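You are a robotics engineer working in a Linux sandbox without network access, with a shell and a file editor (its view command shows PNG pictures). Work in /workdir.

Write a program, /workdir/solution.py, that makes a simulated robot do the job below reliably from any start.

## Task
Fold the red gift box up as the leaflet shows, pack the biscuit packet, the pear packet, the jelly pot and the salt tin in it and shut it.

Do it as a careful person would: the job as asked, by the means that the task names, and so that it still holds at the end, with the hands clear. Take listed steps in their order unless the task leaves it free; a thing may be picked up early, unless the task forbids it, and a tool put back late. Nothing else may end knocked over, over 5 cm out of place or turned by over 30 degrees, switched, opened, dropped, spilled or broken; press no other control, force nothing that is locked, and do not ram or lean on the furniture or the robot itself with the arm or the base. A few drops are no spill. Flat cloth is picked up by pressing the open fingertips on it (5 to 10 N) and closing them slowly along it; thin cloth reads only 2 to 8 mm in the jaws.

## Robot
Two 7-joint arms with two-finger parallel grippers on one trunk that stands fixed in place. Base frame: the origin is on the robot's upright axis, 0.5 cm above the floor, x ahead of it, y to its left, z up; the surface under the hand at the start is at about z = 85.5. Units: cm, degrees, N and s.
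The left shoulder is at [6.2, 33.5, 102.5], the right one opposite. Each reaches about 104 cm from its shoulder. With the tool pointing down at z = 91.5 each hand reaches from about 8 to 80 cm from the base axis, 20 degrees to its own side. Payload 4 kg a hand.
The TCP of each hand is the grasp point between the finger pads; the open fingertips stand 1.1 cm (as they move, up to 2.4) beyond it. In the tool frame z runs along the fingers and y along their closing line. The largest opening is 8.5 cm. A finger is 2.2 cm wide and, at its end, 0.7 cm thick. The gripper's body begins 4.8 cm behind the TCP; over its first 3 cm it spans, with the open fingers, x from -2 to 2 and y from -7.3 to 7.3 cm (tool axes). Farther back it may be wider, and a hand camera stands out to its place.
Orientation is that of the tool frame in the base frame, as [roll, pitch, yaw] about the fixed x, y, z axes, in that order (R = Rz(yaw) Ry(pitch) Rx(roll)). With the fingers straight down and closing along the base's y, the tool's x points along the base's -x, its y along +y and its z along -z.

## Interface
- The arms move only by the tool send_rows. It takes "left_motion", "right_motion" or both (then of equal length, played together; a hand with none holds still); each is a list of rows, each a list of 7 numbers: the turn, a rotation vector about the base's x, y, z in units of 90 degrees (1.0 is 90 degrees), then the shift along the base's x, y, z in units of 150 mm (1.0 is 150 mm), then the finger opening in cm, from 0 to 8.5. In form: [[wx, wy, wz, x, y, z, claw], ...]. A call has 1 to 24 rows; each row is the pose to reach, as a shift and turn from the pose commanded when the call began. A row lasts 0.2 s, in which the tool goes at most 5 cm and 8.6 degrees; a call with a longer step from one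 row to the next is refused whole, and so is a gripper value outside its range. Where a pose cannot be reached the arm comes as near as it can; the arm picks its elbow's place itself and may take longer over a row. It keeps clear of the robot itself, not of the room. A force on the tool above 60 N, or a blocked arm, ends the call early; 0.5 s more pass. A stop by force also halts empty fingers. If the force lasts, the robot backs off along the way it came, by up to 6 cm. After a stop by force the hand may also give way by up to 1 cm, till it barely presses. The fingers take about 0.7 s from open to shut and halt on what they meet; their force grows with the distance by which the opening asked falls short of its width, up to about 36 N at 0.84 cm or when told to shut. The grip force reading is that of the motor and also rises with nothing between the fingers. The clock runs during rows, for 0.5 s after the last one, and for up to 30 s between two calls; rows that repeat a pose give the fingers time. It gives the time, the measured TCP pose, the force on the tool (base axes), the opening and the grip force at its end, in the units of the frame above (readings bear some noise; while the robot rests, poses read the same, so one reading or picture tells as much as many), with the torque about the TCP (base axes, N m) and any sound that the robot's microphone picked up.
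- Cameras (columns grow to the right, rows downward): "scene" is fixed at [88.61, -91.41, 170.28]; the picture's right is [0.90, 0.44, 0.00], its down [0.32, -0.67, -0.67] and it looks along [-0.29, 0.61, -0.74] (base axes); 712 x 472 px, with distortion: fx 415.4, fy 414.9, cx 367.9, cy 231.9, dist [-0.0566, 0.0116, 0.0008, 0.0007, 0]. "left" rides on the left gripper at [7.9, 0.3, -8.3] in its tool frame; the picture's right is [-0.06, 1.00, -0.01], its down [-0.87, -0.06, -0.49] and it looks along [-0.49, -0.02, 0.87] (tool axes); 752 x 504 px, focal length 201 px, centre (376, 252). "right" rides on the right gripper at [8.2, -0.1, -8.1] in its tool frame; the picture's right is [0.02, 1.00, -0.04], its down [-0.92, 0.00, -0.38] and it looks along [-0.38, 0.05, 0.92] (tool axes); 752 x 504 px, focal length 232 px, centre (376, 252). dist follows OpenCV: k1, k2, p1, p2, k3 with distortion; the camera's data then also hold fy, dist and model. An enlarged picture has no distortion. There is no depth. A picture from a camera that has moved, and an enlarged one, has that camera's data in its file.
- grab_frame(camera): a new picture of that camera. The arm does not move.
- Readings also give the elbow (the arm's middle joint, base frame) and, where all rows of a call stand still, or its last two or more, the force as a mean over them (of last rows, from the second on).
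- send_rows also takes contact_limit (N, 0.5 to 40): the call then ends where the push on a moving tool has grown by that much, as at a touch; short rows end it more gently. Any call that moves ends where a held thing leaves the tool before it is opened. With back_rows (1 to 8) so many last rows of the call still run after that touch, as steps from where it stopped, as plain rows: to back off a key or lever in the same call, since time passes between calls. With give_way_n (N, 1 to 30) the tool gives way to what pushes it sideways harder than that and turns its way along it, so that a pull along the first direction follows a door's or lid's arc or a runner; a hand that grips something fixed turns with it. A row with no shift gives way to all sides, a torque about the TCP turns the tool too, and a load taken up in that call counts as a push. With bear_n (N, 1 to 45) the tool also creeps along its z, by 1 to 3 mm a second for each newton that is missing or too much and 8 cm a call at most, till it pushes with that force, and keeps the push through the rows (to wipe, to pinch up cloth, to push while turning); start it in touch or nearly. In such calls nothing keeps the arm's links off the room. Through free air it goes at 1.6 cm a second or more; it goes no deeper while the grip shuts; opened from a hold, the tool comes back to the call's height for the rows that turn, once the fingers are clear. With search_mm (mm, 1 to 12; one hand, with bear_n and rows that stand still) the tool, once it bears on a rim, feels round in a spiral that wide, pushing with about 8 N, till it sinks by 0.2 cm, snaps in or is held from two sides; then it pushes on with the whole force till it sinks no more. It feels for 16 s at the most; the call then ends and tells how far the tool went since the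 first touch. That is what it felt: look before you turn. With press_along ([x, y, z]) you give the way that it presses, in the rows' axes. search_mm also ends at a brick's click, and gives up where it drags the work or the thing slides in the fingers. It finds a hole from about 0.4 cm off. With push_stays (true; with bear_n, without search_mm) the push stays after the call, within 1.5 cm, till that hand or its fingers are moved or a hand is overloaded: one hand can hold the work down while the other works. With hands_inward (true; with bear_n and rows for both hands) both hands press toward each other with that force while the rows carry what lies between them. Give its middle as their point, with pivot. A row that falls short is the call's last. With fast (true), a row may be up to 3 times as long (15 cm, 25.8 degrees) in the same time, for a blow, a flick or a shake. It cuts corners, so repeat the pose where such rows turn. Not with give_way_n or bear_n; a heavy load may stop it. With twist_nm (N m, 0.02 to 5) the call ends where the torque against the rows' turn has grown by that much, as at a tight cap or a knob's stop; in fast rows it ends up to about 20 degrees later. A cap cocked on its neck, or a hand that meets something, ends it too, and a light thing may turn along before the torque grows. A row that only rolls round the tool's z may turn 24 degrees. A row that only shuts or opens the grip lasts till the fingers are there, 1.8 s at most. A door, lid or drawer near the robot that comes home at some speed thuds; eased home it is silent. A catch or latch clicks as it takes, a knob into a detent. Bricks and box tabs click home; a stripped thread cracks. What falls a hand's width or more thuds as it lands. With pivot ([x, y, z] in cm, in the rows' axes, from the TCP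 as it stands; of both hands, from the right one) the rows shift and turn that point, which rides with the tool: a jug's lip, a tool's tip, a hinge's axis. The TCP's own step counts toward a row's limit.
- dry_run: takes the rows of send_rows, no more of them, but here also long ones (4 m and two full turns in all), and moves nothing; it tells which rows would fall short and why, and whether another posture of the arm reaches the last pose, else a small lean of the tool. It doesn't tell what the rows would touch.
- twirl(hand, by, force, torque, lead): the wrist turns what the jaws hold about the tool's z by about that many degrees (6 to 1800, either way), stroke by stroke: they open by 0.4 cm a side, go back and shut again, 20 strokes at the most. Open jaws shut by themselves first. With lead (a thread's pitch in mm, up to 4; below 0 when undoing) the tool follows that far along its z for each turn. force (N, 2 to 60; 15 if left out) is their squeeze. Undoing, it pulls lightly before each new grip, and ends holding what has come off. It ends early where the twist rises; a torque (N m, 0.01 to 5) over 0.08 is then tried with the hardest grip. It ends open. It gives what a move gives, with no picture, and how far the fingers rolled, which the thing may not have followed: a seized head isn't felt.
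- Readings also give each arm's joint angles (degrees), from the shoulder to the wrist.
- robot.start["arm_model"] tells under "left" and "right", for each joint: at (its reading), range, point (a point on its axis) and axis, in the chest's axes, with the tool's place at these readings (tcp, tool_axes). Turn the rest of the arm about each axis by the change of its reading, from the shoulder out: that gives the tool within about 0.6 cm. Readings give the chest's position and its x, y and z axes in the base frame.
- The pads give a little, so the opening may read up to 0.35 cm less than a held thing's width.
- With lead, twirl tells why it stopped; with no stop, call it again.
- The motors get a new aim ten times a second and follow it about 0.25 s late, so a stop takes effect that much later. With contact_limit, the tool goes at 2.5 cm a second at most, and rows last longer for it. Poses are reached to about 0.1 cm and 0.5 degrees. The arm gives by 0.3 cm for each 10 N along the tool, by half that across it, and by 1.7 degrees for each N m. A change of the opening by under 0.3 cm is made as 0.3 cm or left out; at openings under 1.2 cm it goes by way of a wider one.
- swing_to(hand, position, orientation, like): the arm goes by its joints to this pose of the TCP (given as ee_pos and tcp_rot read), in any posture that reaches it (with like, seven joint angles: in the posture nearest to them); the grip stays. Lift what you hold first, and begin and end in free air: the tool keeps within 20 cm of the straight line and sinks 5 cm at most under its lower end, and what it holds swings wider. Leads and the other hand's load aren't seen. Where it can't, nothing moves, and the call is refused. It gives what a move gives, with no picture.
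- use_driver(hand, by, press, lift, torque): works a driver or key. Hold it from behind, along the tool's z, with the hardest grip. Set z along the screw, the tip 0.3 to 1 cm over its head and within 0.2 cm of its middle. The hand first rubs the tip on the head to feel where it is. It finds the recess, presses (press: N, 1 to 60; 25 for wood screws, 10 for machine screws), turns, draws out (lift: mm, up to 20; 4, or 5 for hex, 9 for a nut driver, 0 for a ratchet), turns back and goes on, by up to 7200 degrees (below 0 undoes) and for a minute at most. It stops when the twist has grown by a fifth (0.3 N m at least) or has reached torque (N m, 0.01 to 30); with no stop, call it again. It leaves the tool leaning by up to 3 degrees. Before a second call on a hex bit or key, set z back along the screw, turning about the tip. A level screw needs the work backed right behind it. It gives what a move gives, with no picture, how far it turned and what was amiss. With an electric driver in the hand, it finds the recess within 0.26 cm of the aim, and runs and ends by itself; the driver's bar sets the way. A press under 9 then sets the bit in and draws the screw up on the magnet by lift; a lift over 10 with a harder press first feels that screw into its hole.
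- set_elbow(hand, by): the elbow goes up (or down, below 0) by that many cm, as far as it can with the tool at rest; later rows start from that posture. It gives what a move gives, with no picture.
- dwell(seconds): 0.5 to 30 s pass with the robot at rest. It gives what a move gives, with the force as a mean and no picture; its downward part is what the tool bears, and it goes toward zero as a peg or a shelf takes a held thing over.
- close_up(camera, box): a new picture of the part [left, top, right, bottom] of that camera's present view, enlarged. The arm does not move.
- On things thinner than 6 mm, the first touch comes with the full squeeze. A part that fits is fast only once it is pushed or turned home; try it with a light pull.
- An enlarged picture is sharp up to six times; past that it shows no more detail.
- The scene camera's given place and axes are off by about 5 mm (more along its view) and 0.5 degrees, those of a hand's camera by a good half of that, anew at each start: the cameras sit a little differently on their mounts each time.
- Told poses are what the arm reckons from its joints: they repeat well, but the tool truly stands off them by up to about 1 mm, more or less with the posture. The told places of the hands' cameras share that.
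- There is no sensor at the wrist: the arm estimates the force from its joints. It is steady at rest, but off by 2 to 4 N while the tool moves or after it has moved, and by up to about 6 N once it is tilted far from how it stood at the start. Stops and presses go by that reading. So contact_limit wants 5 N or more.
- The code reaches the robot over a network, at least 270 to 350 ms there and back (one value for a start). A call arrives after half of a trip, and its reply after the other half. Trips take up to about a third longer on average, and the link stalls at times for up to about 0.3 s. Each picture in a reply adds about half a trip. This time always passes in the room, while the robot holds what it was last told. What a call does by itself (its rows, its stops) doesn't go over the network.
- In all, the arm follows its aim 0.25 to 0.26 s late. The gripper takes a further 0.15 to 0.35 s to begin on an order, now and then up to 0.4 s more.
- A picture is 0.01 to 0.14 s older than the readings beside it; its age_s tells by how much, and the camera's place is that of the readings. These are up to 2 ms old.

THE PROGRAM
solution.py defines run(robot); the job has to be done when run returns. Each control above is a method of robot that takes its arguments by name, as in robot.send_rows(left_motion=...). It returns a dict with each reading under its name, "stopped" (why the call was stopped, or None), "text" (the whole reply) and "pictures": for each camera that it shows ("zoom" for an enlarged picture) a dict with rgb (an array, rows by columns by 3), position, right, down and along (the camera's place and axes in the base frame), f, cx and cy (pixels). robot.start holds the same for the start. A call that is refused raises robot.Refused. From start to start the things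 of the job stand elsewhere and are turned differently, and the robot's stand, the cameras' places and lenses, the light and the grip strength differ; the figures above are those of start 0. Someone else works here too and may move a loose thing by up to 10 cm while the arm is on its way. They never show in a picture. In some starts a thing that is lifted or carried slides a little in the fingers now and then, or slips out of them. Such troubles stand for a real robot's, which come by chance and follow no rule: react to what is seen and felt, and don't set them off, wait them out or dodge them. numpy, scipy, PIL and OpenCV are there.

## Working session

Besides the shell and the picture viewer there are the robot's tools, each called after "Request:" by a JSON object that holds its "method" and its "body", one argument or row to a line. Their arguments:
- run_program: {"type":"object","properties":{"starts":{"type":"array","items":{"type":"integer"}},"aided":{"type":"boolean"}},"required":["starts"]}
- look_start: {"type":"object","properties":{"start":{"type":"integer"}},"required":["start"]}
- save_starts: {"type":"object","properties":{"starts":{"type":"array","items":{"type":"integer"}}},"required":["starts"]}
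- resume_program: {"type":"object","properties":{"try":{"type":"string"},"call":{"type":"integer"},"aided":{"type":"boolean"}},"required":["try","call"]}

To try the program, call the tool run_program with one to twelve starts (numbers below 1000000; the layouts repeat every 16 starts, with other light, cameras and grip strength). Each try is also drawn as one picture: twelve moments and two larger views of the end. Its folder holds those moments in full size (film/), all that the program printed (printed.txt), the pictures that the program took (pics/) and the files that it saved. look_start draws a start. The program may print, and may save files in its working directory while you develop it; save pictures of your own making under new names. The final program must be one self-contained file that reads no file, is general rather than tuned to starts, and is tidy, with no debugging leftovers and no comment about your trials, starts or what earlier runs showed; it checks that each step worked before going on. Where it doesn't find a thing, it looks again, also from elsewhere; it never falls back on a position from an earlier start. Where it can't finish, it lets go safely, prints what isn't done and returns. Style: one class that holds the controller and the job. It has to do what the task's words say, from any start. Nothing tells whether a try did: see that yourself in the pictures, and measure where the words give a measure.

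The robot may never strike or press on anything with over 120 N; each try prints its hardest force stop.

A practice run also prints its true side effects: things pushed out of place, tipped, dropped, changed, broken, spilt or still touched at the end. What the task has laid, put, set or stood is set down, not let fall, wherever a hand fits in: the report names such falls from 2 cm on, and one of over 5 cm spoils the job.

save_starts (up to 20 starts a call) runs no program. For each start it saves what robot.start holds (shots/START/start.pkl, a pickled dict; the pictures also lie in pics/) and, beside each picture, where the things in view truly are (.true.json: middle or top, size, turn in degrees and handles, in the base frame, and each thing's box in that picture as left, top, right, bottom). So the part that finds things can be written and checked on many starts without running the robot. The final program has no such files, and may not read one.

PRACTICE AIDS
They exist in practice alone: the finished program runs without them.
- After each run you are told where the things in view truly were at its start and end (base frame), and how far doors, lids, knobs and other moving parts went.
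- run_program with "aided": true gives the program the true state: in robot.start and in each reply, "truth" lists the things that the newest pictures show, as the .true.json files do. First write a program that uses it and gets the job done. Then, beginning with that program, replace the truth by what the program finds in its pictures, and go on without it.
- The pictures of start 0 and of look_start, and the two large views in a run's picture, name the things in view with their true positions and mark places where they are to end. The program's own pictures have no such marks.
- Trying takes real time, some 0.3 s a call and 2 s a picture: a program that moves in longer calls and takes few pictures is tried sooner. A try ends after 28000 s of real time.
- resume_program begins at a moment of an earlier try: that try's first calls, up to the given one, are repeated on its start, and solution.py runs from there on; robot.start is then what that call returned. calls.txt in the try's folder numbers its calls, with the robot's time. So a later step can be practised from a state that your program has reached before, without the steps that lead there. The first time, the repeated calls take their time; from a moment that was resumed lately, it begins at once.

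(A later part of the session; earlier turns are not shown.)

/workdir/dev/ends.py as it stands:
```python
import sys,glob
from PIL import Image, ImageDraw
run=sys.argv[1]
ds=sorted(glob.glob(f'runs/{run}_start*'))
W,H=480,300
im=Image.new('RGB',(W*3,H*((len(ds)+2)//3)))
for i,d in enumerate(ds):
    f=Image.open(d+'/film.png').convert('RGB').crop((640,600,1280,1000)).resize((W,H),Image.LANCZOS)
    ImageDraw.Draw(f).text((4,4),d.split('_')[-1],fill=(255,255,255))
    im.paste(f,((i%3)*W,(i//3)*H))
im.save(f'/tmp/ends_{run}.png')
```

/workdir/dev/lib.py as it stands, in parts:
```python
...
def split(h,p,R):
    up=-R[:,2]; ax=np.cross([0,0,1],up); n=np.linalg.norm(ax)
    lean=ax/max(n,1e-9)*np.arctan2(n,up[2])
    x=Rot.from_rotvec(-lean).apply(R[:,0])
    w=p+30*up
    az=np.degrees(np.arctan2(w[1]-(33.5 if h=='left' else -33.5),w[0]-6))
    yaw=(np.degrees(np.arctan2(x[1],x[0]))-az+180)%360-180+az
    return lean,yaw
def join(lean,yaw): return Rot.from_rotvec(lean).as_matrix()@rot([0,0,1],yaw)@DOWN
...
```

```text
truly, at the start (base frame, cm): red gift box middle [46.3, -19.7, 86.2], turned -86.0 degrees; biscuit packet middle [40.4, 19.9, 88.7], turned 139.0 degrees; red gift box inside top [46.7, -19.7, 86.3], turned -86.0 degrees; pear packet middle [40.0, 10.1, 88.4], turned 7.0 degrees; jelly pot middle [48.8, 9.9, 89.0], turned 89.0 degrees; salt tin middle [49.5, 17.2, 88.7], turned 173.0 degrees; red gift box left front ear middle [36.7, -7.8, 86.2], turned to -0.0 degrees (shut 90.0, open 0.0); red gift box front wall middle [37.4, -20.3, 86.2], turned to 0.0 degrees (shut 90.0, open 0.0); red gift box left outer wall middle [45.5, -6.8, 86.2], turned to 0.0 degrees (shut 90.0, open 0.0); serving board middle [44.6, 14.1, 86.7], turned 82.0 degrees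; red gift box left wall top middle [45.3, -3.6, 86.2], turned to 0.0 degrees (shut 90.0, open 0.0); red gift box left inner wall middle [45.1, -0.6, 86.2], turned to 0.0 degrees (shut 90.0, open 0.0); red gift box right front ear middle [38.3, -32.8, 86.2], turned to -0.0 degrees (shut 90.0, open 0.0); red gift box left back ear middle [54.4, -6.7, 86.2], turned to 0.0 degrees (shut 90.0, open 0.0); red gift box back wall middle [55.3, -19.2, 86.2], turned to -0.0 degrees (shut 90.0, open 0.0); red gift box right outer wall middle [47.1, -32.7, 86.2], turned to 0.0 degrees (shut 90.0, open 0.0)
truly, at the end (base frame, cm): red gift box middle [49.9, -15.9, 86.2], turned -91.0 degrees; biscuit packet middle [50.4, -9.8, 87.7], turned 176.0 degrees; red gift box inside top [50.3, -15.9, 86.3], turned -91.0 degrees; pear packet middle [50.2, -22.1, 87.5], turned 1.0 degrees; jelly pot middle [52.9, -15.9, 88.0], turned 59.0 degrees; salt tin middle [48.2, -15.8, 87.7], turned 171.0 degrees; serving board middle [44.6, 14.1, 86.7], turned 82.0 degrees; red gift box left wall top middle [50.1, -6.0, 92.0], turned to 89.7 degrees (shut 90.0, open 0.0); red gift box left outer wall middle [50.1, -5.8, 89.1], turned to 89.6 degrees (shut 90.0, open 0.0); red gift box left front ear middle [46.7, -6.0, 89.0], turned to 89.5 degrees (shut 90.0, open 0.0); red gift box left inner wall middle [50.1, -6.3, 89.2], turned to 90.3 degrees (shut 90.0, open 0.0); red gift box left lid wing middle [50.0, -6.8, 89.6], turned to 93.6 degrees (shut 90.0, open 0.0); juice glass middle [63.2, 3.5, 90.4], turned 84.0 degrees; red gift box right wall top middle [49.7, -25.8, 92.0], turned to 88.9 degrees (shut 90.0, open 0.0); juice glass middle [63.1, 19.8, 90.4], turned 98.0 degrees; red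 gift box right lid wing middle [49.6, -25.1, 89.6], turned to 92.2 degrees (shut 90.0, open 0.0)
truly, parts that move: red gift box left front ear turns from 90 (shut) to 0 (open) degrees: -0 at the start, -27.7 to 155.3 on the way, 89.5 at the end; red gift box front wall turns from 90 (shut) to 0 (open) degrees: 0 at the start, 0 to 150 on the way, 89.4 at the end; red gift box left outer wall turns from 90 (shut) to 0 (open) degrees: 0 at the start, 0 to 90.5 on the way, 89.6 at the end; red gift box left wall top turns from 90 (shut) to 0 (open) degrees: 0 at the start, 0 to 103.5 on the way, 89.7 at the end; red gift box left inner wall turns from 90 (shut) to 0 (open) degrees: 0 at the start, 0 to 105.6 on the way, 90.3 at the end; red gift box right front ear turns from 90 (shut) to 0 (open) degrees: -0 at the start, -27.7 to 148.6 on the way, 89.5 at the end; red gift box left back ear turns from 90 (shut) to 0 (open) degrees: 0 at the start, 0 to 150.7 on the way, 89.6 at the end; red gift box back wall turns from 90 (shut) to 0 (open) degrees: -0 at the start, -0 to 91.8 on the way, 90.5 at the end
The box is folded, packed and shut.

start 1629: the program ran to its end; ended at 933 s after 420 calls; force stops 0; side effects: none; picture: runs/074_start1629/film.png
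truly, at the start (base frame, cm): red gift box middle [52.7, -26.4, 85.4], turned -99.0 degrees; biscuit packet middle [61.4, 11.3, 87.8], turned -118.0 degrees; red gift box inside top [53.1, -26.5, 85.5], turned -99.0 degrees; pear packet middle [63.5, 2.0, 87.7], turned 163.0 degrees; jelly pot middle [54.2, 9.9, 88.2], turned -23.0 degrees; salt tin middle [55.0, 4.0, 87.9], turned -147.0 degrees; serving board middle [59.4, 7.4, 85.9], turned -88.0 degrees; red gift box front wall middle [43.8, -25.0, 85.4], turned to 0.0 degrees (shut 90.0, open 0.0); raclette cheese slice middle [50.9, 34.6, 86.1]; red gift box right front ear middle [42.0, -37.4, 85.4], turned to -0.0 degrees (shut 90.0, open 0.0); red gift box left front ear middle [45.9, -12.7, 85.4], turned to -0.0 degrees (shut 90.0, open 0.0); cheese plate middle [54.7, 34.4, 85.7], turned 88.0 degrees; red gift box left inner wall middle [55.6, -7.4, 85.4], turned to 0.0 degrees (shut 90.0, open 0.0); raclette cheese slice middle [58.5, 34.3, 86.1]; red gift box right outer wall middle [50.7, -39.3, 85.4], turned to 0.0 degrees (shut 90.0, open 0.0); red gift box left outer wall middle [54.7, -13.6, 85.4], turned to 0.0 degrees (shut 90.0, open 0.0)
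truly, at the end (base frame, cm): red gift box middle [51.8, -19.5, 85.4], turned -103.0 degrees; biscuit packet middle [53.7, -13.7, 86.8], turned -16.0 degrees; red gift box inside top [52.2, -19.6, 85.5], turned -103.0 degrees; pear packet middle [50.9, -26.0, 86.7], turned 171.0 degrees; jelly pot middle [54.6, -20.7, 87.2], turned 15.0 degrees; salt tin middle [50.1, -19.6, 86.9], turned -151.0 degrees; serving board middle [59.4, 7.4, 85.9], turned -88.0 degrees; red gift box left wall top middle [54.0, -9.9, 91.2], turned to 90.4 degrees (shut 90.0, open 0.0); red gift box right wall top middle [49.5, -29.1, 91.2], turned to 90.4 degrees (shut 90.0, open 0.0); red gift box left outer wall middle [54.1, -9.7, 88.3], turned to 89.6 degrees (shut 90.0, open 0.0); red gift box left inner wall middle [54.0, -10.1, 88.4], turned to 89.6 degrees (shut 90.0, open 0.0); red gift box left lid wing middle [53.7, -10.7, 88.8], turned to 95.2 degrees (shut 90.0, open 0.0); red gift box right lid wing middle [49.6, -28.4, 88.8], turned to 91.0 degrees (shut 90.0, open 0.0); red gift box right outer wall middle [49.5, -29.3, 88.3], turned to 89.6 degrees (shut 90.0, open 0.0); red gift box right inner wall middle [49.6, -28.9, 88.4], turned to 89.9 degrees (shut 90.0, open 0.0); red gift box right front ear middle [46.2, -28.3, 88.2], turned to 89.5 degrees (shut 90.0, open 0.0)
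truly, parts that move: red gift box front wall turns from 90 (shut) to 0 (open) degrees: 0 at the start, 0 to 151.4 on the way, 89.4 at the end; red gift box right front ear turns from 90 (shut) to 0 (open) degrees: -0 at the start, -33.5 to 147.4 on the way, 89.5 at the end; red gift box left front ear turns from 90 (shut) to 0 (open) degrees: -0 at the start, -33.5 to 148.5 on the way, 89.5 at the end; red gift box left inner wall turns from 90 (shut) to 0 (open) degrees: 0 at the start, 0 to 107.1 on the way, 89.6 at the end; red gift box right outer wall turns from 90 (shut) to 0 (open) degrees: 0 at the start, 0 to 90.4 on the way, 89.6 at the end; red gift box left outer wall turns from 90 (shut) to 0 (open) degrees: 0 at the start, -0.1 to 90.5 on the way, 89.6 at the end; red gift box right wall top turns from 90 (shut) to 0 (open) degrees: 0 at the start, 0 to 103.6 on the way, 90.4 at the end; red gift box left wall top turns from 90 (shut) to 0 (open) degrees: 0 at the start, 0 to 103.5 on the way, 90.4 at the end
The box is folded, packed and shut.

start 2019: the program ran to its end; ended at 957 s after 408 calls; force stops 0; side effects: none; picture: runs/074_start2019/film.png
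truly, at the start (base frame, cm): red gift box middle [46.1, -26.4, 85.3], turned -127.0 degrees; biscuit packet middle [48.1, 15.7, 87.7], turned 84.0 degrees; red gift box inside top [46.4, -26.6, 85.4], turned -127.0 degrees; pear packet middle [40.2, 18.8, 87.7], turned -20.0 degrees; jelly pot middle [40.8, 8.8, 88.0], turned 2.0 degrees; salt tin middle [47.2, 7.8, 87.7], turned 45.0 degrees; serving board middle [44.2, 12.7, 85.8], turned 3.0 degrees; red gift box front wall middle [38.9, -20.9, 85.3], turned to 0.0 degrees (shut 90.0, open 0.0); juice glass middle [61.4, 11.3, 89.6], turned 91.0 degrees; red gift box left front ear middle [46.6, -11.0, 85.3], turned to -0.0 degrees (shut 90.0, open 0.0); red gift box left outer wall middle [53.9, -16.0, 85.3], turned to 0.0 degrees (shut 90.0, open 0.0); red gift box left wall top middle [55.8, -13.5, 85.3], turned to 0.0 degrees (shut 90.0, open 0.0); red gift box right front ear middle [31.4, -31.0, 85.3], turned to -0.0 degrees (shut 90.0, open 0.0); raclette cheese slice middle [47.1, 36.0, 86.1]; red gift box back wall middle [53.2, -31.8, 85.3], turned to -0.0 degrees (shut 90.0, open 0.0); raclette cheese slice middle [39.5, 36.6, 86.1]
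truly, at the end (base frame, cm): red gift box middle [51.8, -18.6, 85.3], turned -102.0 degrees; biscuit packet middle [53.4, -12.6, 86.8], turned -12.0 degrees; red gift box inside top [52.2, -18.7, 85.4], turned -102.0 degrees; pear packet middle [51.0, -24.8, 86.7], turned -10.0 degrees; jelly pot middle [54.6, -19.3, 87.0], turned 4.0 degrees; salt tin middle [49.6, -18.4, 86.7], turned 44.0 degrees; serving board middle [44.2, 12.7, 85.8], turned 3.0 degrees; juice glass middle [61.4, 11.3, 89.6], turned 91.0 degrees; red gift box left wall top middle [53.9, -9.0, 91.2], turned to 89.9 degrees (shut 90.0, open 0.0); juice glass middle [61.8, -0.8, 89.6], turned 78.0 degrees; red gift box left front ear middle [50.5, -8.3, 88.1], turned to 89.5 degrees (shut 90.0, open 0.0); red gift box right wall top middle [49.7, -28.3, 91.2], turned to 90.4 degrees (shut 90.0, open 0.0); red gift box left outer wall middle [53.9, -8.7, 88.3], turned to 89.6 degrees (shut 90.0, open 0.0); red gift box left lid wing middle [53.6, -9.6, 88.8], turned to 92.4 degrees (shut 90.0, open 0.0); red gift box left inner wall middle [53.8, -9.2, 88.3], turned to 90.1 degrees (shut 90.0, open 0.0); red gift box right lid wing middle [49.8, -27.5, 88.8], turned to 92.4 degrees (shut 90.0, open 0.0)
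truly, parts that move: red gift box front wall turns from 90 (shut) to 0 (open) degrees: 0 at the start, 0 to 150 on the way, 89.6 at the end; red gift box left front ear turns from 90 (shut) to 0 (open) degrees: -0 at the start, -27.7 to 151.4 on the way, 89.5 at the end; red gift box left outer wall turns from 90 (shut) to 0 (open) degrees: 0 at the start, -0.1 to 90.4 on the way, 89.6 at the end; red gift box left wall top turns from 90 (shut) to 0 (open) degrees: 0 at the start, 0 to 103.7 on the way, 89.9 at the end; red gift box right front ear turns from 90 (shut) to 0 (open) degrees: -0 at the start, -27.7 to 149.5 on the way, 89.5 at the end; red gift box back wall turns from 90 (shut) to 0 (open) degrees: -0 at the start, -0 to 91.8 on the way, 90.6 at the end; red gift box left inner wall turns from 90 (shut) to 0 (open) degrees: 0 at the start, 0 to 105.2 on the way, 90.1 at the end; red gift box right outer wall turns from 90 (shut) to 0 (open) degrees: 0 at the start, 0 to 90.4 on the way, 89.6 at the end
The box is folded, packed and shut.

start 2020: the program ran to its end; ended at 974 s after 430 calls; force stops 0; side effects: none; picture: runs/074_start2020/film.png
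truly, at the start (base frame, cm): red gift box middle [57.2, -29.8, 85.4], turned -92.0 degrees; biscuit packet middle [62.2, 14.5, 87.9], turned -105.0 degrees; red gift box inside top [57.6, -29.8, 85.5], turned -92.0 degrees; pear packet middle [57.5, 5.9, 87.7], turned 65.0 degrees; jelly pot middle [52.7, 18.9, 88.1], turned 28.0 degrees; salt tin middle [52.2, 7.4, 87.7], turned -125.0 degrees; red gift box left front ear middle [48.8, -16.9, 85.4], turned to -0.0 degrees (shut 90.0, open 0.0); red gift box front wall middle [48.2, -29.5, 85.4], turned to 0.0 degrees (shut 90.0, open 0.0); red gift box left outer wall middle [57.6, -16.8, 85.4], turned to 0.0 degrees (shut 90.0, open 0.0); red gift box left wall top middle [57.7, -13.7, 85.4], turned to 0.0 degrees (shut 90.0, open 0.0); red gift box left inner wall middle [57.8, -10.6, 85.4], turned to 0.0 degrees (shut 90.0, open 0.0); red gift box right front ear middle [47.9, -42.0, 85.4], turned to -0.0 degrees (shut 90.0, open 0.0); red gift box right outer wall middle [56.7, -42.8, 85.4], turned to 0.0 degrees (shut 90.0, open 0.0); red gift box left back ear middle [66.4, -17.6, 85.4], turned to 0.0 degrees (shut 90.0, open 0.0); red gift box back wall middle [66.2, -30.1, 85.4], turned to -0.0 degrees (shut 90.0, open 0.0); serving board middle [57.0, 11.2, 85.9], turned -102.0 degrees
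truly, at the end (base frame, cm): red gift box middle [54.2, -18.8, 85.4], turned -112.0 degrees; biscuit packet middle [56.9, -13.2, 86.8], turned -24.0 degrees; red gift box inside top [54.6, -19.0, 85.5], turned -112.0 degrees; pear packet middle [52.3, -24.9, 86.7], turned 160.0 degrees; jelly pot middle [57.0, -20.2, 87.1], turned 23.0 degrees; salt tin middle [52.4, -18.4, 86.7], turned -128.0 degrees; serving board middle [57.0, 11.2, 85.9], turned -102.0 degrees; red gift box left wall top middle [58.0, -9.7, 91.2], turned to 91.3 degrees (shut 90.0, open 0.0); red gift box left front ear middle [54.8, -8.4, 88.1], turned to 89.5 degrees (shut 90.0, open 0.0); red gift box right wall top middle [50.5, -28.0, 91.2], turned to 90.1 degrees (shut 90.0, open 0.0); red gift box left outer wall middle [58.0, -9.5, 88.3], turned to 89.5 degrees (shut 90.0, open 0.0); juice glass middle [72.7, 4.6, 89.5], turned 54.0 degrees; red gift box left lid wing middle [57.6, -10.3, 88.8], turned to 91.7 degrees (shut 90.0, open 0.0); red gift box left inner wall middle [57.9, -9.9, 88.3], turned to 87.9 degrees (shut 90.0, open 0.0); red gift box right lid wing middle [50.7, -27.3, 88.8], turned to 92.8 degrees (shut 90.0, open 0.0); red gift box right outer wall middle [50.4, -28.2, 88.3], turned to 89.6 degrees (shut 90.0, open 0.0)
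truly, parts that move: red gift box left front ear turns from 90 (shut) to 0 (open) degrees: -0 at the start, -30.5 to 149.8 on the way, 89.5 at the end; red gift box front wall turns from 90 (shut) to 0 (open) degrees: 0 at the start, 0 to 150.8 on the way, 89.5 at the end; red gift box left outer wall turns from 90 (shut) to 0 (open) degrees: 0 at the start, 0 to 90.4 on the way, 89.5 at the end; red gift box left wall top turns from 90 (shut) to 0 (open) degrees: 0 at the start, 0 to 103.7 on the way, 91.3 at the end; red gift box left inner wall turns from 90 (shut) to 0 (open) degrees: 0 at the start, 0 to 105.6 on the way, 87.9 at the end; red gift box right front ear turns from 90 (shut) to 0 (open) degrees: -0 at the start, -30.5 to 150.7 on the way, 89.5 at the end; red gift box right outer wall turns from 90 (shut) to 0 (open) degrees: 0 at the start, 0 to 90.4 on the way, 89.6 at the end; red gift box left back ear turns from 90 (shut) to 0 (open) degrees: 0 at the start, 0 to 150.4 on the way, 89.6 at the end
The box is folded, packed and shut.

start 2023: the program ran to its end; ended at 944 s after 413 calls; force stops 0; side effects: none; picture: runs/074_start2023/film.png
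truly, at the start (base frame, cm): red gift box middle [52.4, -7.1, 86.3], turned -86.0 degrees; biscuit packet middle [54.4, 29.0, 88.6], turned -18.0 degrees; red gift box inside top [52.8, -7.0, 86.4], turned -86.0 degrees; pear packet middle [57.4, 21.7, 88.6], turned 163.0 degrees; jelly pot middle [45.0, 28.7, 88.9], turned -169.0 degrees; salt tin middle [46.9, 21.4, 88.7], turned -116.0 degrees; serving board middle [51.1, 24.2, 86.8], turned -77.0 degrees; red gift box front wall middle [43.5, -7.6, 86.3], turned to 0.0 degrees (shut 90.0, open 0.0); red gift box left inner wall middle [51.2, 12.1, 86.3], turned to 0.0 degrees (shut 90.0, open 0.0); red gift box left front ear middle [42.8, 4.9, 86.3], turned to -0.0 degrees (shut 90.0, open 0.0); red gift box left wall top middle [51.4, 9.0, 86.3], turned to 0.0 degrees (shut 90.0, open 0.0); red gift box left outer wall middle [51.6, 5.9, 86.3], turned to 0.0 degrees (shut 90.0, open 0.0); red gift box right front ear middle [44.4, -20.1, 86.3], turned to -0.0 degrees (shut 90.0, open 0.0); raclette cheese slice middle [40.6, 47.4, 87.0]; cheese plate middle [44.4, 47.6, 86.6], turned 93.0 degrees; red gift box right outer wall middle [53.3, -20.0, 86.3], turned to 0.0 degrees (shut 90.0, open 0.0)
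truly, at the end (base frame, cm): red gift box middle [49.0, -3.6, 86.3], turned -91.0 degrees; biscuit packet middle [49.4, 2.6, 87.6], turned -5.0 degrees; red gift box inside top [49.4, -3.6, 86.4], turned -91.0 degrees; pear packet middle [49.4, -10.3, 87.5], turned -176.0 degrees; jelly pot middle [52.0, -4.1, 87.9], turned -147.0 degrees; salt tin middle [46.8, -4.1, 87.7], turned -115.0 degrees; serving board middle [51.0, 24.8, 86.8], turned -79.0 degrees; red gift box left wall top middle [49.2, 6.3, 92.1], turned to 89.6 degrees (shut 90.0, open 0.0); red gift box left outer wall middle [49.2, 6.5, 89.2], turned to 89.6 degrees (shut 90.0, open 0.0); red gift box left inner wall middle [49.2, 6.0, 89.3], turned to 90.4 degrees (shut 90.0, open 0.0); red gift box left lid wing middle [49.1, 5.5, 89.7], turned to 93.7 degrees (shut 90.0, open 0.0); red gift box right wall top middle [48.8, -13.5, 92.1], turned to 90.9 degrees (shut 90.0, open 0.0); juice glass middle [66.5, 12.1, 90.7], turned 88.0 degrees; juice glass middle [69.4, 22.5, 90.7], turned 112.0 degrees; red gift box right lid wing middle [48.8, -12.8, 89.7], turned to 90.8 degrees (shut 90.0, open 0.0); red gift box right outer wall middle [48.8, -13.7, 89.2], turned to 89.6 degrees (shut 90.0, open 0.0)
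truly, parts that move: red gift box front wall turns from 90 (shut) to 0 (open) degrees: 0 at the start, 0 to 150.5 on the way, 89.8 at the end; red gift box left inner wall turns from 90 (shut) to 0 (open) degrees: 0 at the start, 0 to 107.1 on the way, 90.4 at the end; red gift box left front ear turns from 90 (shut) to 0 (open) degrees: -0 at the start, -29.1 to 151 on the way, 89.5 at the end; red gift box left wall top turns from 90 (shut) to 0 (open) degrees: 0 at the start, 0 to 103.7 on the way, 89.6 at the end; red gift box left outer wall turns from 90 (shut) to 0 (open) degrees: 0 at the start, -0.1 to 90.4 on the way, 89.6 at the end; red gift box right front ear turns from 90 (shut) to 0 (open) degrees: -0 at the start, -29.1 to 148.8 on the way, 89.5 at the end; red gift box right outer wall turns from 90 (shut) to 0 (open) degrees: 0 at the start, 0 to 90.4 on the way, 89.6 at the end; red gift box right wall top turns from 90 (shut) to 0 (open) degrees: 0 at the start, 0 to 103.5 on the way, 90.9 at the end
The box is folded, packed and shut.

start 2031: the program ran to its end; ended at 1036 s after 446 calls; force stops 0; side effects: none; picture: runs/074_start2031/film.png
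truly, at the start (base frame, cm): red gift box middle [57.9, -8.7, 86.6], turned -84.0 degrees; biscuit packet middle [63.3, 31.3, 89.0], turned -157.0 degrees; red gift box inside top [58.3, -8.7, 86.7], turned -84.0 degrees; pear packet middle [60.6, 23.4, 88.9], turned 138.0 degrees; jelly pot middle [51.2, 27.3, 89.4], turned 54.0 degrees; salt tin middle [53.5, 35.8, 89.1], turned -86.0 degrees; red gift box left front ear middle [47.8, 2.9, 86.6], turned to -0.0 degrees (shut 90.0, open 0.0); red gift box front wall middle [49.0, -9.6, 86.6], turned to 0.0 degrees (shut 90.0, open 0.0); red gift box left outer wall middle [56.6, 4.2, 86.6], turned to 0.0 degrees (shut 90.0, open 0.0); red gift box left wall top middle [56.3, 7.3, 86.6], turned to 0.0 degrees (shut 90.0, open 0.0); red gift box right front ear middle [50.3, -22.1, 86.6], turned to -0.0 degrees (shut 90.0, open 0.0); red gift box left inner wall middle [56.0, 10.4, 86.6], turned to 0.0 degrees (shut 90.0, open 0.0); serving board middle [57.1, 28.8, 87.1], turned -103.0 degrees; red gift box right outer wall middle [59.2, -21.6, 86.6], turned to 0.0 degrees (shut 90.0, open 0.0); red gift box left back ear middle [65.4, 4.7, 86.6], turned to 0.0 degrees (shut 90.0, open 0.0); red gift box back wall middle [66.8, -7.8, 86.6], turned to -0.0 degrees (shut 90.0, open 0.0)
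truly, at the end (base frame, cm): red gift box middle [55.3, -3.3, 86.6], turned -115.0 degrees; biscuit packet middle [58.2, 2.2, 88.0], turned 154.0 degrees; red gift box inside top [55.7, -3.4, 86.7], turned -115.0 degrees; pear packet middle [53.0, -9.2, 87.9], turned 157.0 degrees; jelly pot middle [57.8, -4.7, 88.3], turned 57.0 degrees; salt tin middle [53.3, -2.6, 88.0], turned -86.0 degrees; serving board middle [57.1, 28.8, 87.1], turned -103.0 degrees; red gift box left wall top middle [59.5, 5.7, 92.4], turned to 91.8 degrees (shut 90.0, open 0.0); red gift box left front ear middle [56.4, 7.1, 89.3], turned to 89.5 degrees (shut 90.0, open 0.0); red gift box right wall top middle [51.2, -12.2, 92.4], turned to 90.2 degrees (shut 90.0, open 0.0); red gift box left outer wall middle [59.6, 5.9, 89.5], turned to 89.6 degrees (shut 90.0, open 0.0); red gift box left lid wing middle [59.1, 5.1, 90.0], turned to 93.4 degrees (shut 90.0, open 0.0); red gift box left inner wall middle [59.4, 5.5, 89.5], turned to 88.2 degrees (shut 90.0, open 0.0); juice glass middle [76.4, 29.0, 91.1], turned 95.0 degrees; juice glass middle [77.3, 19.0, 91.1], turned 95.0 degrees; red gift box right lid wing middle [51.4, -11.5, 90.0], turned to 94.0 degrees (shut 90.0, open 0.0)
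truly, parts that move: red gift box left front ear turns from 90 (shut) to 0 (open) degrees: -0 at the start, -38.1 to 151.5 on the way, 89.5 at the end; red gift box front wall turns from 90 (shut) to 0 (open) degrees: 0 at the start, 0 to 152.4 on the way, 89.9 at the end; red gift box left outer wall turns from 90 (shut) to 0 (open) degrees: 0 at the start, -0.1 to 90.4 on the way, 89.6 at the end; red gift box left wall top turns from 90 (shut) to 0 (open) degrees: 0 at the start, 0 to 103.7 on the way, 91.8 at the end; red gift box right front ear turns from 90 (shut) to 0 (open) degrees: -0 at the start, -38.1 to 149 on the way, 89.6 at the end; red gift box left inner wall turns from 90 (shut) to 0 (open) degrees: 0 at the start, 0 to 105.7 on the way, 88.2 at the end; red gift box right outer wall turns from 90 (shut) to 0 (open) degrees: 0 at the start, 0 to 90.4 on the way, 89.6 at the end; red gift box left back ear turns from 90 (shut) to 0 (open) degrees: 0 at the start, 0 to 150.1 on the way, 89.6 at the end
The box is folded, packed and shut.
```

```bash
cd /workdir && python3 dev/ends.py 074 && python3 - <<'E'
import glob,itertools,re
ab={'send_rows':'r','grab_frame':'g','close_up':'C','dwell':'d','set_elbow':'e','swing_to':'S'}
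for d in sorted(glob.glob('runs/07[34]_start*')):
    L=[l.split() for l in open(d+'/calls.txt')]
    k=[l[3] for l in L]; t=[float(l[1]) for l in L]
    q=''.join(ab[x] for x in k)
    p=q[q.index('C')-1:q.rindex('C')+1].replace('gC','C').replace('e','')
    print(d[5:],'dwells',q.count('d'),''.join(c+(str(n) if (n:=len(list(g)))>1 else '') for c,g in itertools.groupby(p)))
    for i in range(len(L)-7):
        if k[i]=='close_up' and k[i+1:i+5]==['send_rows']*4 and k[i+5]=='grab_frame' and k[i+6]=='close_up':
            print('      retry after grip at call',L[i][0],[round(t[j]-t[j-1],1) for j in range(i+1,i+5)])
E
md5sum solution.py runs/074_start2031/solution.py
```

```text
073_start1600 dwells 17 CrCrCrCr7grCrCrCrCrCr4gr5Cr2CrCrCrCrCr4gr5Crgr7CrCrCrCrCr4gr5Cr2CrCrCrCrCr4gr5C
073_start1601 dwells 16 CrCrCrCrCrCrCrCr7grCrCrCrCrCr4gr5Cr2CrCrCrCrCr4gr5Crgr7CrCrCr2CrCrCrCrCr4gr5Cr2CrCrCrCrCr4gr5C
073_start1602 dwells 16 CrCrCrCr7grCrCrCrCrCr4gr5Cr2CrCrCrCrCr4gr5Crgr7CrCrCrCrCr4gr5Cr2CrCrCrCrCr4gr5C
073_start1603 dwells 16 CrCrCrCr7grCrCrCrCrCr4gr5Cr2CrCrCrCrCr4gr5Crgr7CrCrCrCrCr4gr5Cr2CrCrCrCrCr4gr5C
073_start1604 dwells 18 CrCr7grCrCrCrCrCr4gr5Cr2CrCrCrCrCr4CrCrCrCrCr4gr5Crgr7CrCrCrCrCr4gr5Cr2CrCrCrCrCr4gr5C
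      retry after grip at call 311 [2.4, 1.5, 1.3, 4.6]
073_start1605 dwells 16 CrCrCrCr7SgrCrCrCrCrCr4gr5Cr2CrCrCrCrCr4gr5Crgr7CrCrCrCrCr4gr5Cr2CrCrCrCrCr4gr5C
073_start1607 dwells 18 CrCrCrCrCrCr7grCrCrCrCrCr4gr5Cr2CrCrCrCrCr4gr5Crgr7CrCrCrCrCr4gr5Cr2CrCrCrCrCr4gr5C
073_start1609 dwells 16 CrCr7grCrCrCrCrCr4gr5Cr2CrCrCrCrCr4gr5Crgr7CrCrCrCrCr4gr5Cr2CrCrCrCrCr4gr5C
073_start1610 dwells 16 CrCrCrCr7grCrCrCr2CrCrCrCrCr4gr5Cr2CrCrCrCrCr4gr5Crgr7CrCrCrCrCr4gr5Cr2CrCrCrCrCr4gr5C
073_start1611 dwells 17 CrCrCrCr7grCrCrCrCrCr4gr5Cr2CrCrCrCrCr4gr5Crgr7CrCrCrCrCr4gr5Cr2CrCrCrCrCr4gr5C
073_start1614 dwells 16 CrCrCrCr7grCrCrCrCrCr4gr5Cr2CrCrCrCrCr4gr5Crgr7CrCrCrCrCr4gr5Cr2CrCrCrCrCr4gr5C
073_start1615 dwells 18 CrCrCrCr7grCrCrCrCr4CrCrCrCrCr4gr5Cr2CrCrCrCrCr4gr5Crgr7CrCrCrCrCr4gr5Cr2CrCrCrCrCr4gr5C
      retry after grip at call 292 [2.1, 1.5, 1.4, 2.4]
074_start1606 dwells 16 CrCrCrCr7grCrCrCrCrCr4gr5Cr2CrCrCrCrCr4gr5Crgr7CrCrCrCrCr4gr5Cr2CrCrCrCrCr4gr5C
074_start1608 dwells 16 CrCrCrCr7grCrCrCrCrCr4gr5Cr2CrCrCrCrCr4gr5Crgr7CrCrCrCrCr4gr5Cr2CrCrCrCrCr4gr5C
074_start1612 dwells 16 CrCrCrCr7grCrCrCrCrCr4gr5Cr2CrCrCrCrCr4gr5Crgr7CrCrCrCrCr4gr5Cr2CrCrCr2CrCrCrCrCr4gr5C
074_start1613 dwells 16 CrCr7SgrCrCrCrCrCr4gr5Cr2CrCrCrCrCr4gr5Crgr7CrCrCrCrCr4gr5Cr2CrCrCrCrCr4gr5C
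074_start1622 dwells 16 CrCrCrCr7grCrCrCrCrCr4gr5Cr2CrCrCrCrCr4gr5Crgr7CrCrCrCrCr4gr5Cr2CrCrCrCrCr4CrCrCrCrCr4gr5C
      retry after grip at call 362 [3.1, 1.7, 1.2, 2.4]
074_start1624 dwells 16 CrCrCrCr7grCrCrCrCrCr4gr5Cr2CrCrCrCrCr4gr5Crgr7CrCrCrCrCr4gr5Cr2CrCrCrCrCr4gr5C
074_start1628 dwells 16 CrCrCrCr7grCrCrCrCrCr4gr5Cr2CrCrCrCrCr4gr5Crgr7CrCrCrCrCr4gr5Cr2CrCrCrCrCr4gr5C
074_start1629 dwells 16 CrCrCrCr7SgrCrCrCrCrCr4gr5Cr2CrCrCrCrCr4gr5Crgr7CrCrCrCrCr4gr5Cr2CrCrCrCrCr4gr5C
074_start2019 dwells 16 CrCrCrCr7grCrCrCrCrCr4gr5Cr2CrCrCrCrCr4gr5Crgr7CrCrCrCrCr4gr5Cr2CrCrCrCrCr4gr5C
074_start2020 dwells 18 CrCrCrCr7grCrCrCrCrCr4gr5Cr2CrCrCrCrCr4gr5Crgr7CrCrCrCrCr4gr5Cr2CrCrCrCrCr4gr5C
074_start2023 dwells 17 CrCr7grCrCrCrCrCr4gr5Cr2CrCrCrCrCr4gr5Crgr7CrCrCrCrCr4gr5Cr2CrCrCrCrCr4gr5C
074_start2031 dwells 18 CrCrCrCr7grCrCrCrCrCr4gr5Cr2CrCrCrCrCr4gr5Crgr7CrCrCrCrCr4gr5Cr2CrCrCrCrCr4gr5C
3bcf8a3f906e740551094db030b91473  solution.py
3bcf8a3f906e740551094db030b91473  runs/074_start2031/solution.py
```

View /tmp/ends_074.png

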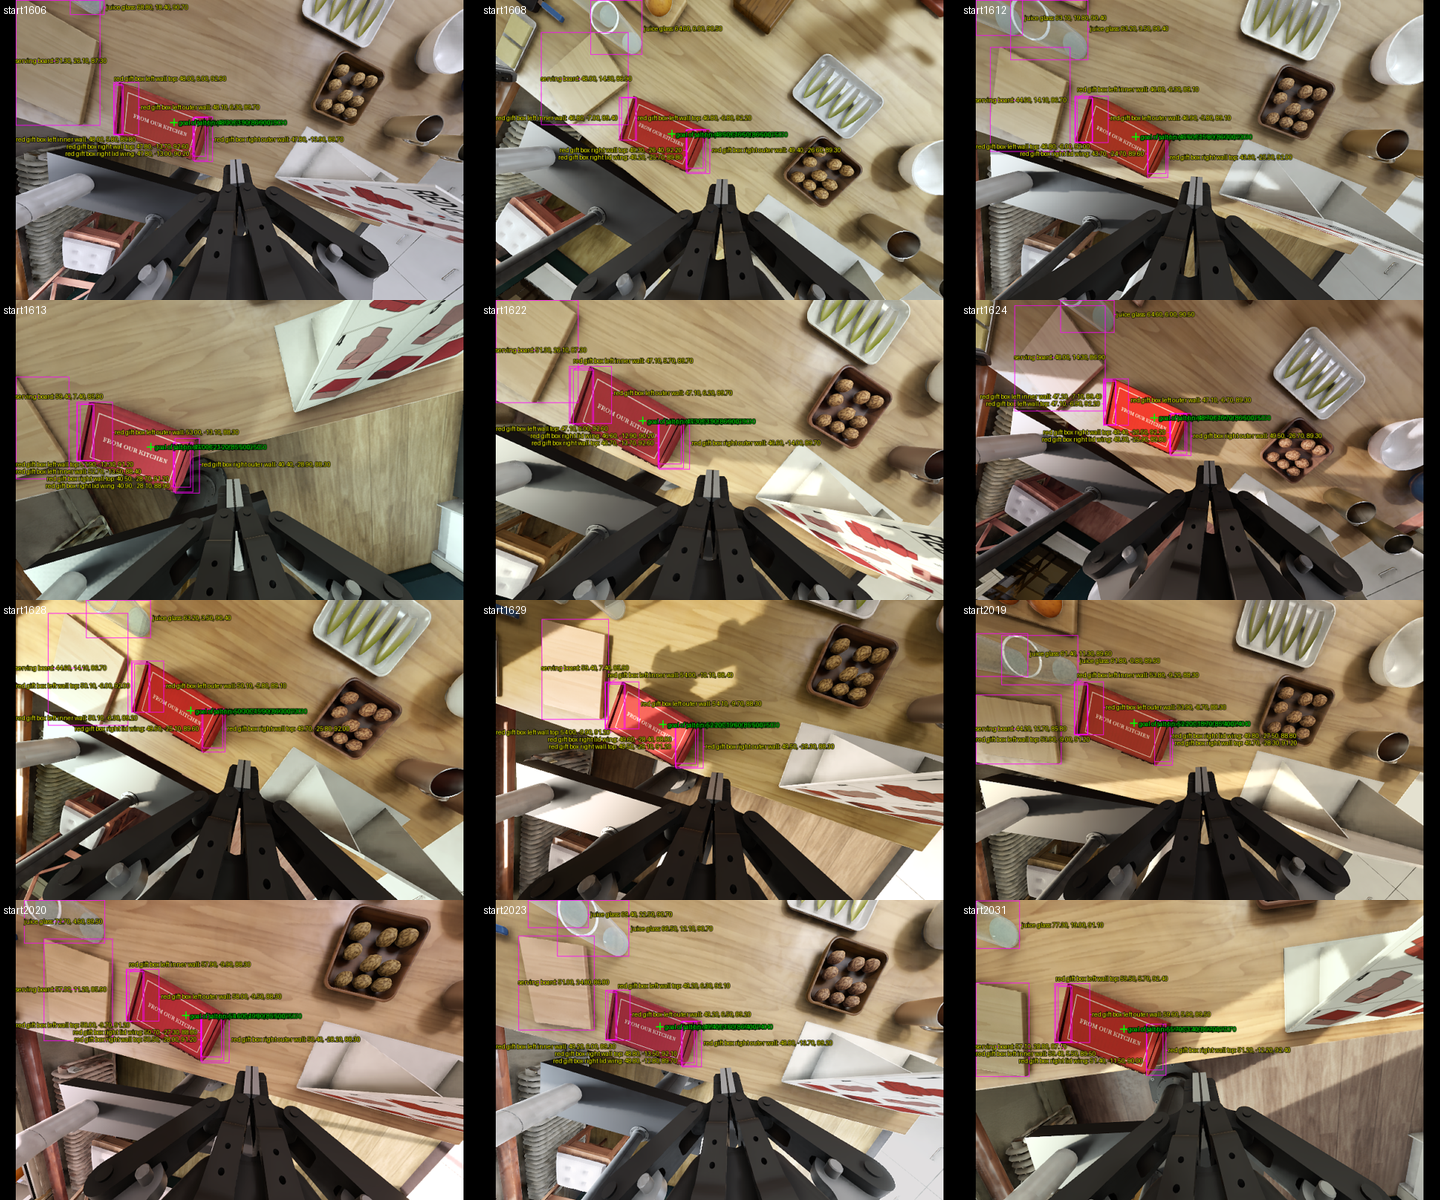

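```bash
cd /workdir && ls *.png dev/*.png /tmp/*leaf* 2>/dev/null | head -30; find . -iname '*leaf*' | head; sed -n 775,1075p solution.py
```

```text
    def fold_until(self, cameras, panel, least, action):
        """Repeat an action till it goes through and the cameras see the panel folded far enough."""
        for _ in range(5):
            through = action()
            self.folds[panel] = 90.0
            self.look(cameras, panel)
            if through and self.folds[panel] >= least:
                self.folds[panel] = 90.0
                return
        self.require(False, f"the {panel} panel doesn't stay folded")

    def raise_front(self):
        def at(u, v, z):
            return self.at([u, v, z], tool(0), corner=(PAD, 0))

        self.pry([-6.1, 5.5], 180, 5.83, 20)
        self.move("right", at(-11.5, 5.5, 3.4), step=1.2)
        self.move("right", at(-11.5, -1.8, 2.2))
        return self.crease("right", [at(-8, -1.8, 3.4), at(-2.7, -1.8, 3.4), at(-1.95, -1.8, 2.25)],
                           [at(-3.5, -1.8, 4), at(-8.5, -1.8, 4), at(-10, -1.8, 9)], 30)

    def raise_right_back_ear(self):
        def at(v, z):
            return self.at([8.2, -v, z], tool(90), corner=(PAD, 0))

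        self.pry([8.2, -9.85], -90, 5.72, 12)
        return self.crease("right", [at(9, 3.4), at(6.8, 3.3), at(5.9, 2.3)], [at(8, 4.3), at(12, 4.3), at(14, 9)], 30)

    def sweep_ear(self, hand, end):
        """Turn in the ear on the hand's side of the upright front (end -1) or back (end 1) wall.

        The finger rises as it goes, and the back wall is pressed less from halfway on,
        so that the ear's corner doesn't catch on the card below it.
        """
        s = SIDE[hand]

        def at(angle, lift=0.0):
            height = lift + (np.interp(angle, [60, 110], [3.1, 3.7]) if end > 0 else np.interp(angle, [-20, 70], [1.8, 3.0]))
            if hand == "right":
                axes = tool(0)
            elif end < 0:
                axes = tool(50, 20, 130)
            else:
                axes = tool(np.clip(0.7 * angle, 0, 72), 45 - 0.15 * max(0, angle), 115 + 0.25 * max(0, angle))
            normal = np.array([end * cos(angle), s * sin(angle), 0])
            along = np.array([-end * sin(angle), s * cos(angle), 0])
            stand_off = PAD * abs(axes[:, 0] @ normal) + 1.2 * abs(axes[:, 1] @ normal)
            radius = 3.7 if end > 0 and angle < 50 else 4.3
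            return relaxed(hand, self.at([6.1 * end, 9.85 * s, height] + radius * along + stand_off * normal, axes))

        way = [at(a) for a in np.linspace(-20 if end > 0 else -55, 155, 20)]
        self.travel(hand, over(way[0]))
        if not self.move(hand, way[0], step=1.0, contact_limit=7):
            self.move(hand, over(way[0]), step=1.5)
            return False
        if end > 0 and self.move(hand, *way[:11], step=1.1, contact_limit=16):
            self.press(OTHER[hand], 15)
            del way[:10]
        return self.crease(hand, way, [at(a) for a in range(140, 49, -15)] + [at(50, 6)])

    def raise_back(self):
        """Lever the back wall up by its right ear, stroke by stroke, and keep hold of that ear."""
        def grasp(angle, lean):
            place = np.array([6.1, -9.85, 0]) + rotation(-V, angle) @ [2.1, 0, 2.0]
            return self.at(place, tool(0, lean, 180))

        def roomy(ahead, lean):
            return stretch("right", shifted(self.tipped("right", grasp(90, lean)), ahead * self.axes[:, 0])) > NEAREST

        ahead, last_lean = next((pair for pair in itertools.product(range(9), range(42, 31, -1)) if roomy(*pair)), (8, 32))
        for _ in range(7):
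            angle = self.folds["back"]
            leans = np.arange(max(-35, angle + last_lean - 89.5), 20)
            lean = next((a for a in leans if stretch("right", backed(grasp(angle, a), 5)) < FARTHEST + 1), 20)
            pose = opened(grasp(angle, lean), 6)
            self.travel("right", backed(pose, 5))
            self.move("right", pose, step=1.5)
            top = angle + last_lean - lean
            if 0.1 < self.grip("right", 0) < 0.5:
                if top > 86:
                    if ahead and "left" in self.unloaded:
                        self.advance(ahead * self.axes[:, 0])
                    self.let_go("left", 0)
                    self.park("left")
                    self.turn_back(89.5 - angle)
                    self.press("right", 35)
                    self.folds["back"] = 91.5
                    if self.back_stands():
                        return self.look("left")
                else:
                    self.turn_back(top - angle)
                    self.wait()
                    self.folds["back"] = 0.6 * top - 7
                    self.turn_back(self.folds["back"] - top)
            self.release_ear()
        self.require(False, "the back wall doesn't come up")

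    def turn_back(self, angle, step=4.0):
        self.move("right", *arc(self.aim["right"], self.point([6.1, 0, 0.1]), -self.axes[:, 1], angle, step))

    def advance(self, shift):
        """Both hands draw the box along without turning it, to give the right arm room."""
        left, right = ([relaxed(hand, shifted(self.aim[hand], share * shift)) for share in np.linspace(0, 1, 24)] for hand in SIDE)
        self.note(self.robot.send_rows(**self.rows("left", left), **self.rows("right", right)))
        for hand, path in zip(SIDE, (left, right)):
            self.aim[hand] = opened(self.measured(hand), 0) if self.reply["stopped"] else path[-1]
        self.unloaded["left"] = opened(self.measured("left"), 0)
        self.box = self.box + (self.aim["right"][0] - right[0][0]) * [1, 1, 0]

    def back_stands(self):
        """False if the ear has slipped in the jaws, so that the back wall is seen to have sprung back."""
        views, sprung = [self.snap("left")], {**self.folds, "back": 46.0}
        if self.overlap(views, self.box, sprung) > self.overlap(views, self.box, self.folds):
            self.folds = sprung
        return self.folds["back"] > 80

    def release_ear(self, *doubtful):
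        self.ease("right")
        self.grip("right", 6)
        self.move("right", backed(self.aim["right"], 5))
        self.look("left right", "back", *doubtful)

    def square_front(self, hand):
        """Push the front wall upright again, so that its ears lie low and out of the way."""
        def at(u, z):
            return relaxed(hand, self.at([u, 5 * SIDE[hand], z], tool(0, 20 * (hand == "left"), 160), corner=(PAD, 0)))

        self.travel(hand, at(-9, 9))
        self.move(hand, at(-9, 4.5), at(-7.5, 4.5), step=1.5)
        self.move(hand, at(-6.1, 4.5), step=0.3)
        self.move(hand, at(-9, 4.5), at(-8, 10))

    def push_wing_back(self):
        """Bend the left wing backward, out of the way of the rising side panel."""
        way = [relaxed("left", self.at([6 + 4.2 * sin(a), 9.25 + 4.2 * cos(a), 12.3], tool(-40, 35, 140), corner=(PAD, 0)))
               for a in range(-30, 51, 16)]
        self.travel("left", shifted(way[0], -2 * self.axes[:, 0]))
        self.move("left", *way, step=0.8)
        self.wait(2)
        self.move("left", *way[::-1])
        self.folds["left wing"] = -21.0

    def tipped(self, holder, pose, share=1.0):
        """A pose that goes along as the box is tipped over the floor's edge on the holding hand's side."""
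        s = SIDE[holder]
        return turned(pose, self.point([0, 10.05 * s, 0]), -s * self.axes[:, 0], share * TIP[holder])

    def raise_side(self, hand):
        """The other hand tips the box so that a finger gets under the side panel and stands it up."""
        s, holder = SIDE[hand], OTHER[hand]

        def at(radius, angle):
            place = [-0.5, s * (10.2 + radius * cos(angle)), radius * sin(angle)]
            pose = self.at(place, rotation(V, -10) @ tool(-90 * s, 45, 90 * s), corner=(PAD, 0))
            return relaxed(hand, self.tipped(holder, pose))

        self.ease(holder)
        tipping = [self.tipped(holder, self.aim[holder], share) for share in np.linspace(0, 1, 10)]
        self.travel(hand, at(14, 20))
        self.move(holder, *tipping)
        self.press(holder, 12)
        self.move(hand, at(12.9, -3), at(10.7, -14), step=1.1)
        way = (10.2, -5), (9.8, 5), (9.4, 20), (9.2, 38), (9.1, 55), (8.3, 66), (7, 76), (5.3, 85), (5, 92)
        raised = self.crease(hand, [at(*place) for place in way], [at(6.5, 70), at(9, 50), at(14, 40)])
        self.ease(holder)
        self.move(holder, *tipping[::-1])
        self.press(holder, 15)
        if "back" in self.locked:
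            return raised
        if not self.back_stands():
            self.release_ear("left wall")
            self.raise_back()
            return False
        if self.folds["back"] > 90:
            self.slacken_back()
        return raised

    def slacken_back(self):
        """Let the back wall lean out a little, so that the side's rim passes inside its top corner."""
        self.press("right", 7)
        self.ease("right")
        self.turn_back(-4, 1)
        self.press("right", 7)
        self.folds["back"] -= 4

    def roll_side(self, hand):
        """One open finger rolls the lining over the ears; then both squeeze it onto the wall."""
        s, wide = SIDE[hand], 4.2

        def at(v, z, lean, gap=wide, pitch=None):
            axes = rotation(-V, pitch or fitting) @ tool(0, lean, 90 * s)
            return self.at([1, s * v, z], axes, gap, (0, s * gap / 2))

        fitting = next((a for a in range(22, 36) if stretch(hand, at(6, 2.6, 0, pitch=a)) < FARTHEST + 1), 36)
        self.travel(hand, at(20.5, 8.5, 20))
        self.move(hand, at(19.2, 6.8, 20), *[at(10.4 + r * cos(a), r * sin(a), 13 + a / 5)
                                           for r, a in zip((9.5, 9, 8.6, 8.3, 8.3), range(45, 86, 10))], step=1.0)
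        self.move(hand, *[at(10.4 - r * cos(a), 6 + r * sin(a), 30) for r, a in ((2.3, 70), (2.8, 50), (3.4, 30), (3.7, 10), (3.7, 0))],
                  step=0.5)
        self.move(hand, *[at(10.3 - wide * cos(a), z, a) for a, z in ((20, 4.8), (10, 3.7), (0, 2.6))],
                  step=0.5, turn=3.0)
        for gap in (3.4, 2.6, 1.8, 1.2, 0.3):
            self.move(hand, *[at(10.25 - max(gap, 0.5), 2.2, 0, gap)] * 2)
        doubled = 0.5 < self.gap(hand) < 0.9
        self.let_go(hand)
        return doubled

    def seat_tabs(self, hand):
        """Press on the side wall's rim till its two tabs have clicked into the slots."""
        pose = relaxed(hand, self.at([0, 9.8 * SIDE[hand], 6.3], tool(0, 28, 180), corner=(-PAD, 0)))
        self.travel(hand, shifted(pose, 2 * UP))
        self.grip(hand, 0)
        self.move(hand, pose, step=1.0)
        for force in (10, 18, 28):
            self.press(hand, force)
            self.wait(1)
            self.ease(hand)
            if self.clicks >= 2:
                break
        self.let_go(hand, 0)
        return self.clicks >= 2

    def wall_grip(self, hand, box=None):
        return self.at([-2.3, 9.85 * SIDE[hand], 3.0], tool(0, 30, 180), box=box)

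    def hold_wall(self, hand):
        for _ in range(3):
            pose = opened(self.wall_grip(hand), 3)
            self.travel(hand, shifted(pose, self.axes @ [-2, 0, 7]))
            self.look(hand)
            self.move(hand, opened(self.wall_grip(hand), 3), step=1.5)
            if 0.5 < self.grip(hand, 0) < 0.9:
                return self.press(hand, 12)
            self.let_go(hand)
        self.require(False, f"the {hand} wall can't be held")

    def slide(self, holder, needs, dislike):
        """Slide the box, within the room that the blank took, to where the poses `needs(box)` are in easy reach."""
        room = cv2.convexHull(np.float32([corner for panel in PANELS.values() for corner in panel[3]]))

        def cost(box):
            strains = [strain(*need) ** 2 for need in needs(box) + [(holder, self.wall_grip(holder, box))]]
            return 3 * sum(strains) + dislike(box) + np.abs(box - self.box) @ [0.3, 0.3, 0.1]

        places = []
        for u, v, turn in itertools.product(range(-3, 6), range(-2, 13), range(-40, 41, 5)):
            corners = np.array(PANELS["floor"][3]) @ rotation(UP, turn)[:2, :2].T + [u, v]
            if all(cv2.pointPolygonTest(room, tuple(corner), True) > -0.6 for corner in corners):
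                places.append(np.r_[self.point([u, v, 0], self.blank)[:2], self.blank[2] + turn])
        goal = min(places, key=cost)
        self.ease(holder)
        start, middle, change = self.aim[holder], self.point([0, 0, 0]), goal - self.box
        self.move(holder, *[shifted(turned(start, middle, UP, t * change[2]), [*(t * change[:2]), 0.15])
                            for t in np.linspace(0, 1, 12)])
        self.box = goal
        self.press(holder, 12)

    def toward_leaflet(self, box):
        """Dislike of places that leave the right hand little room on the box's right."""
        side = heading(self.blank[2] + 90)[:2]
        return (12 - side @ (box - self.blank)[:2]) ** 2

    def fold_side(self, hand):
        self.clicks = 0
        self.require(any(self.raise_side(hand) and self.roll_side(hand) for _ in range(4)), f"the {hand} side doesn't roll over")
        parts = [f"{hand} {part}" for part in ("wall", "rim", "lining", "front ear", "back ear")]
        self.folds.update(dict.fromkeys(parts, 90.0), front=89.0, back=88.5)
        self.locked.update(parts, ["front", "back"])
        for _ in range(3):
            self.look(hand)
            if self.seat_tabs(hand):
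                return
        self.require(False, f"the {hand} side doesn't lock")

    def fold_walls(self):
        self.pin([5, 7.5], -40, 40)
        self.fold_until("left right", "front", 78, self.raise_front)
        self.fold_until("left right", "right front ear", 70, lambda: self.sweep_ear("right", -1))
        self.square_front("right")
        self.fold_until("right", "right back ear", 70, self.raise_right_back_ear)
        self.let_go("left", 0)
        slant = self.axes[:, 0] @ relaxed("left", self.at([0, 4.1, 1.1], tool(80, 35, 90)))[1][:, 2]
        self.pin(np.array([-0.7, 4.1]) + 10 * slant, 80, 20)
        self.raise_back()
        self.fold_until("left", "left front ear", 70, lambda: self.sweep_ear("left", -1))
        self.square_front("left")
        self.push_wing_back()
        self.travel("left", relaxed("left", self.at([0, 19, 10], tool(0, 45, 115))))
        self.look("left")
        self.fold_until("left", "left back ear", 70, lambda: self.sweep_ear("left", 1))
        self.fold_side("left")
        self.hold_wall("left")
        self.let_go("right")
        self.park("right")
        self.slide("left", lambda box: [("right", self.at([0, -v, 6], tool(0, 30, toward), box=box))
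                                        for v, toward in ((21, -135), (10, 180))], self.toward_leaflet)
        self.look("right")
        self.fold_side("right")

    # Creasing the lid's flaps
```

```bash
cd /workdir && ls runs | head -8; for d in $(ls runs | head -4); do echo $d: $(ls runs/$d | head -20 | tr '\n' ' ') / $(ls runs/$d/pics | grep png | head -30 | tr '\n' ' '); done; ls
```

```text
002_start0
003_start0
004_start0
005_start0
006_start0
007_start0
008_start0
009_start0
002_start0: calls.txt film film.png pics printed.txt solution.py / 000_left.png 000_right.png 000_scene.png 002_right.png 003_zoom.png 006_right.png 007_zoom.png
003_start0: calls.txt film film.png pics printed.txt solution.py / 007_right.png 008_zoom.png 009_zoom.png 010_zoom.png 011_zoom.png 012_zoom.png 013_zoom.png 015_zoom.png
004_start0: calls.txt film film.png pics printed.txt solution.py / 000_left.png 000_right.png 000_scene.png 002_right.png 003_zoom.png 007_right.png 008_zoom.png 010_right.png 018_zoom.png 022_zoom.png 025_zoom.png 029_zoom.png 033_zoom.png
005_start0: calls.txt film film.png pics printed.txt solution.py / 000_left.png 000_right.png 000_scene.png 008_zoom.png 012_zoom.png 015_zoom.png 019_zoom.png 023_zoom.png
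__pycache__
build
dev
final_v1.py.txt
jl
last
lg
mont.py
pics
res
runs
shots
sm
solution.py
src
src_bak1
src_bak2
src_bak3
src_bak4
src_bak5
src_bak6
src_bak7
src_bak8
start0
summ.py
```

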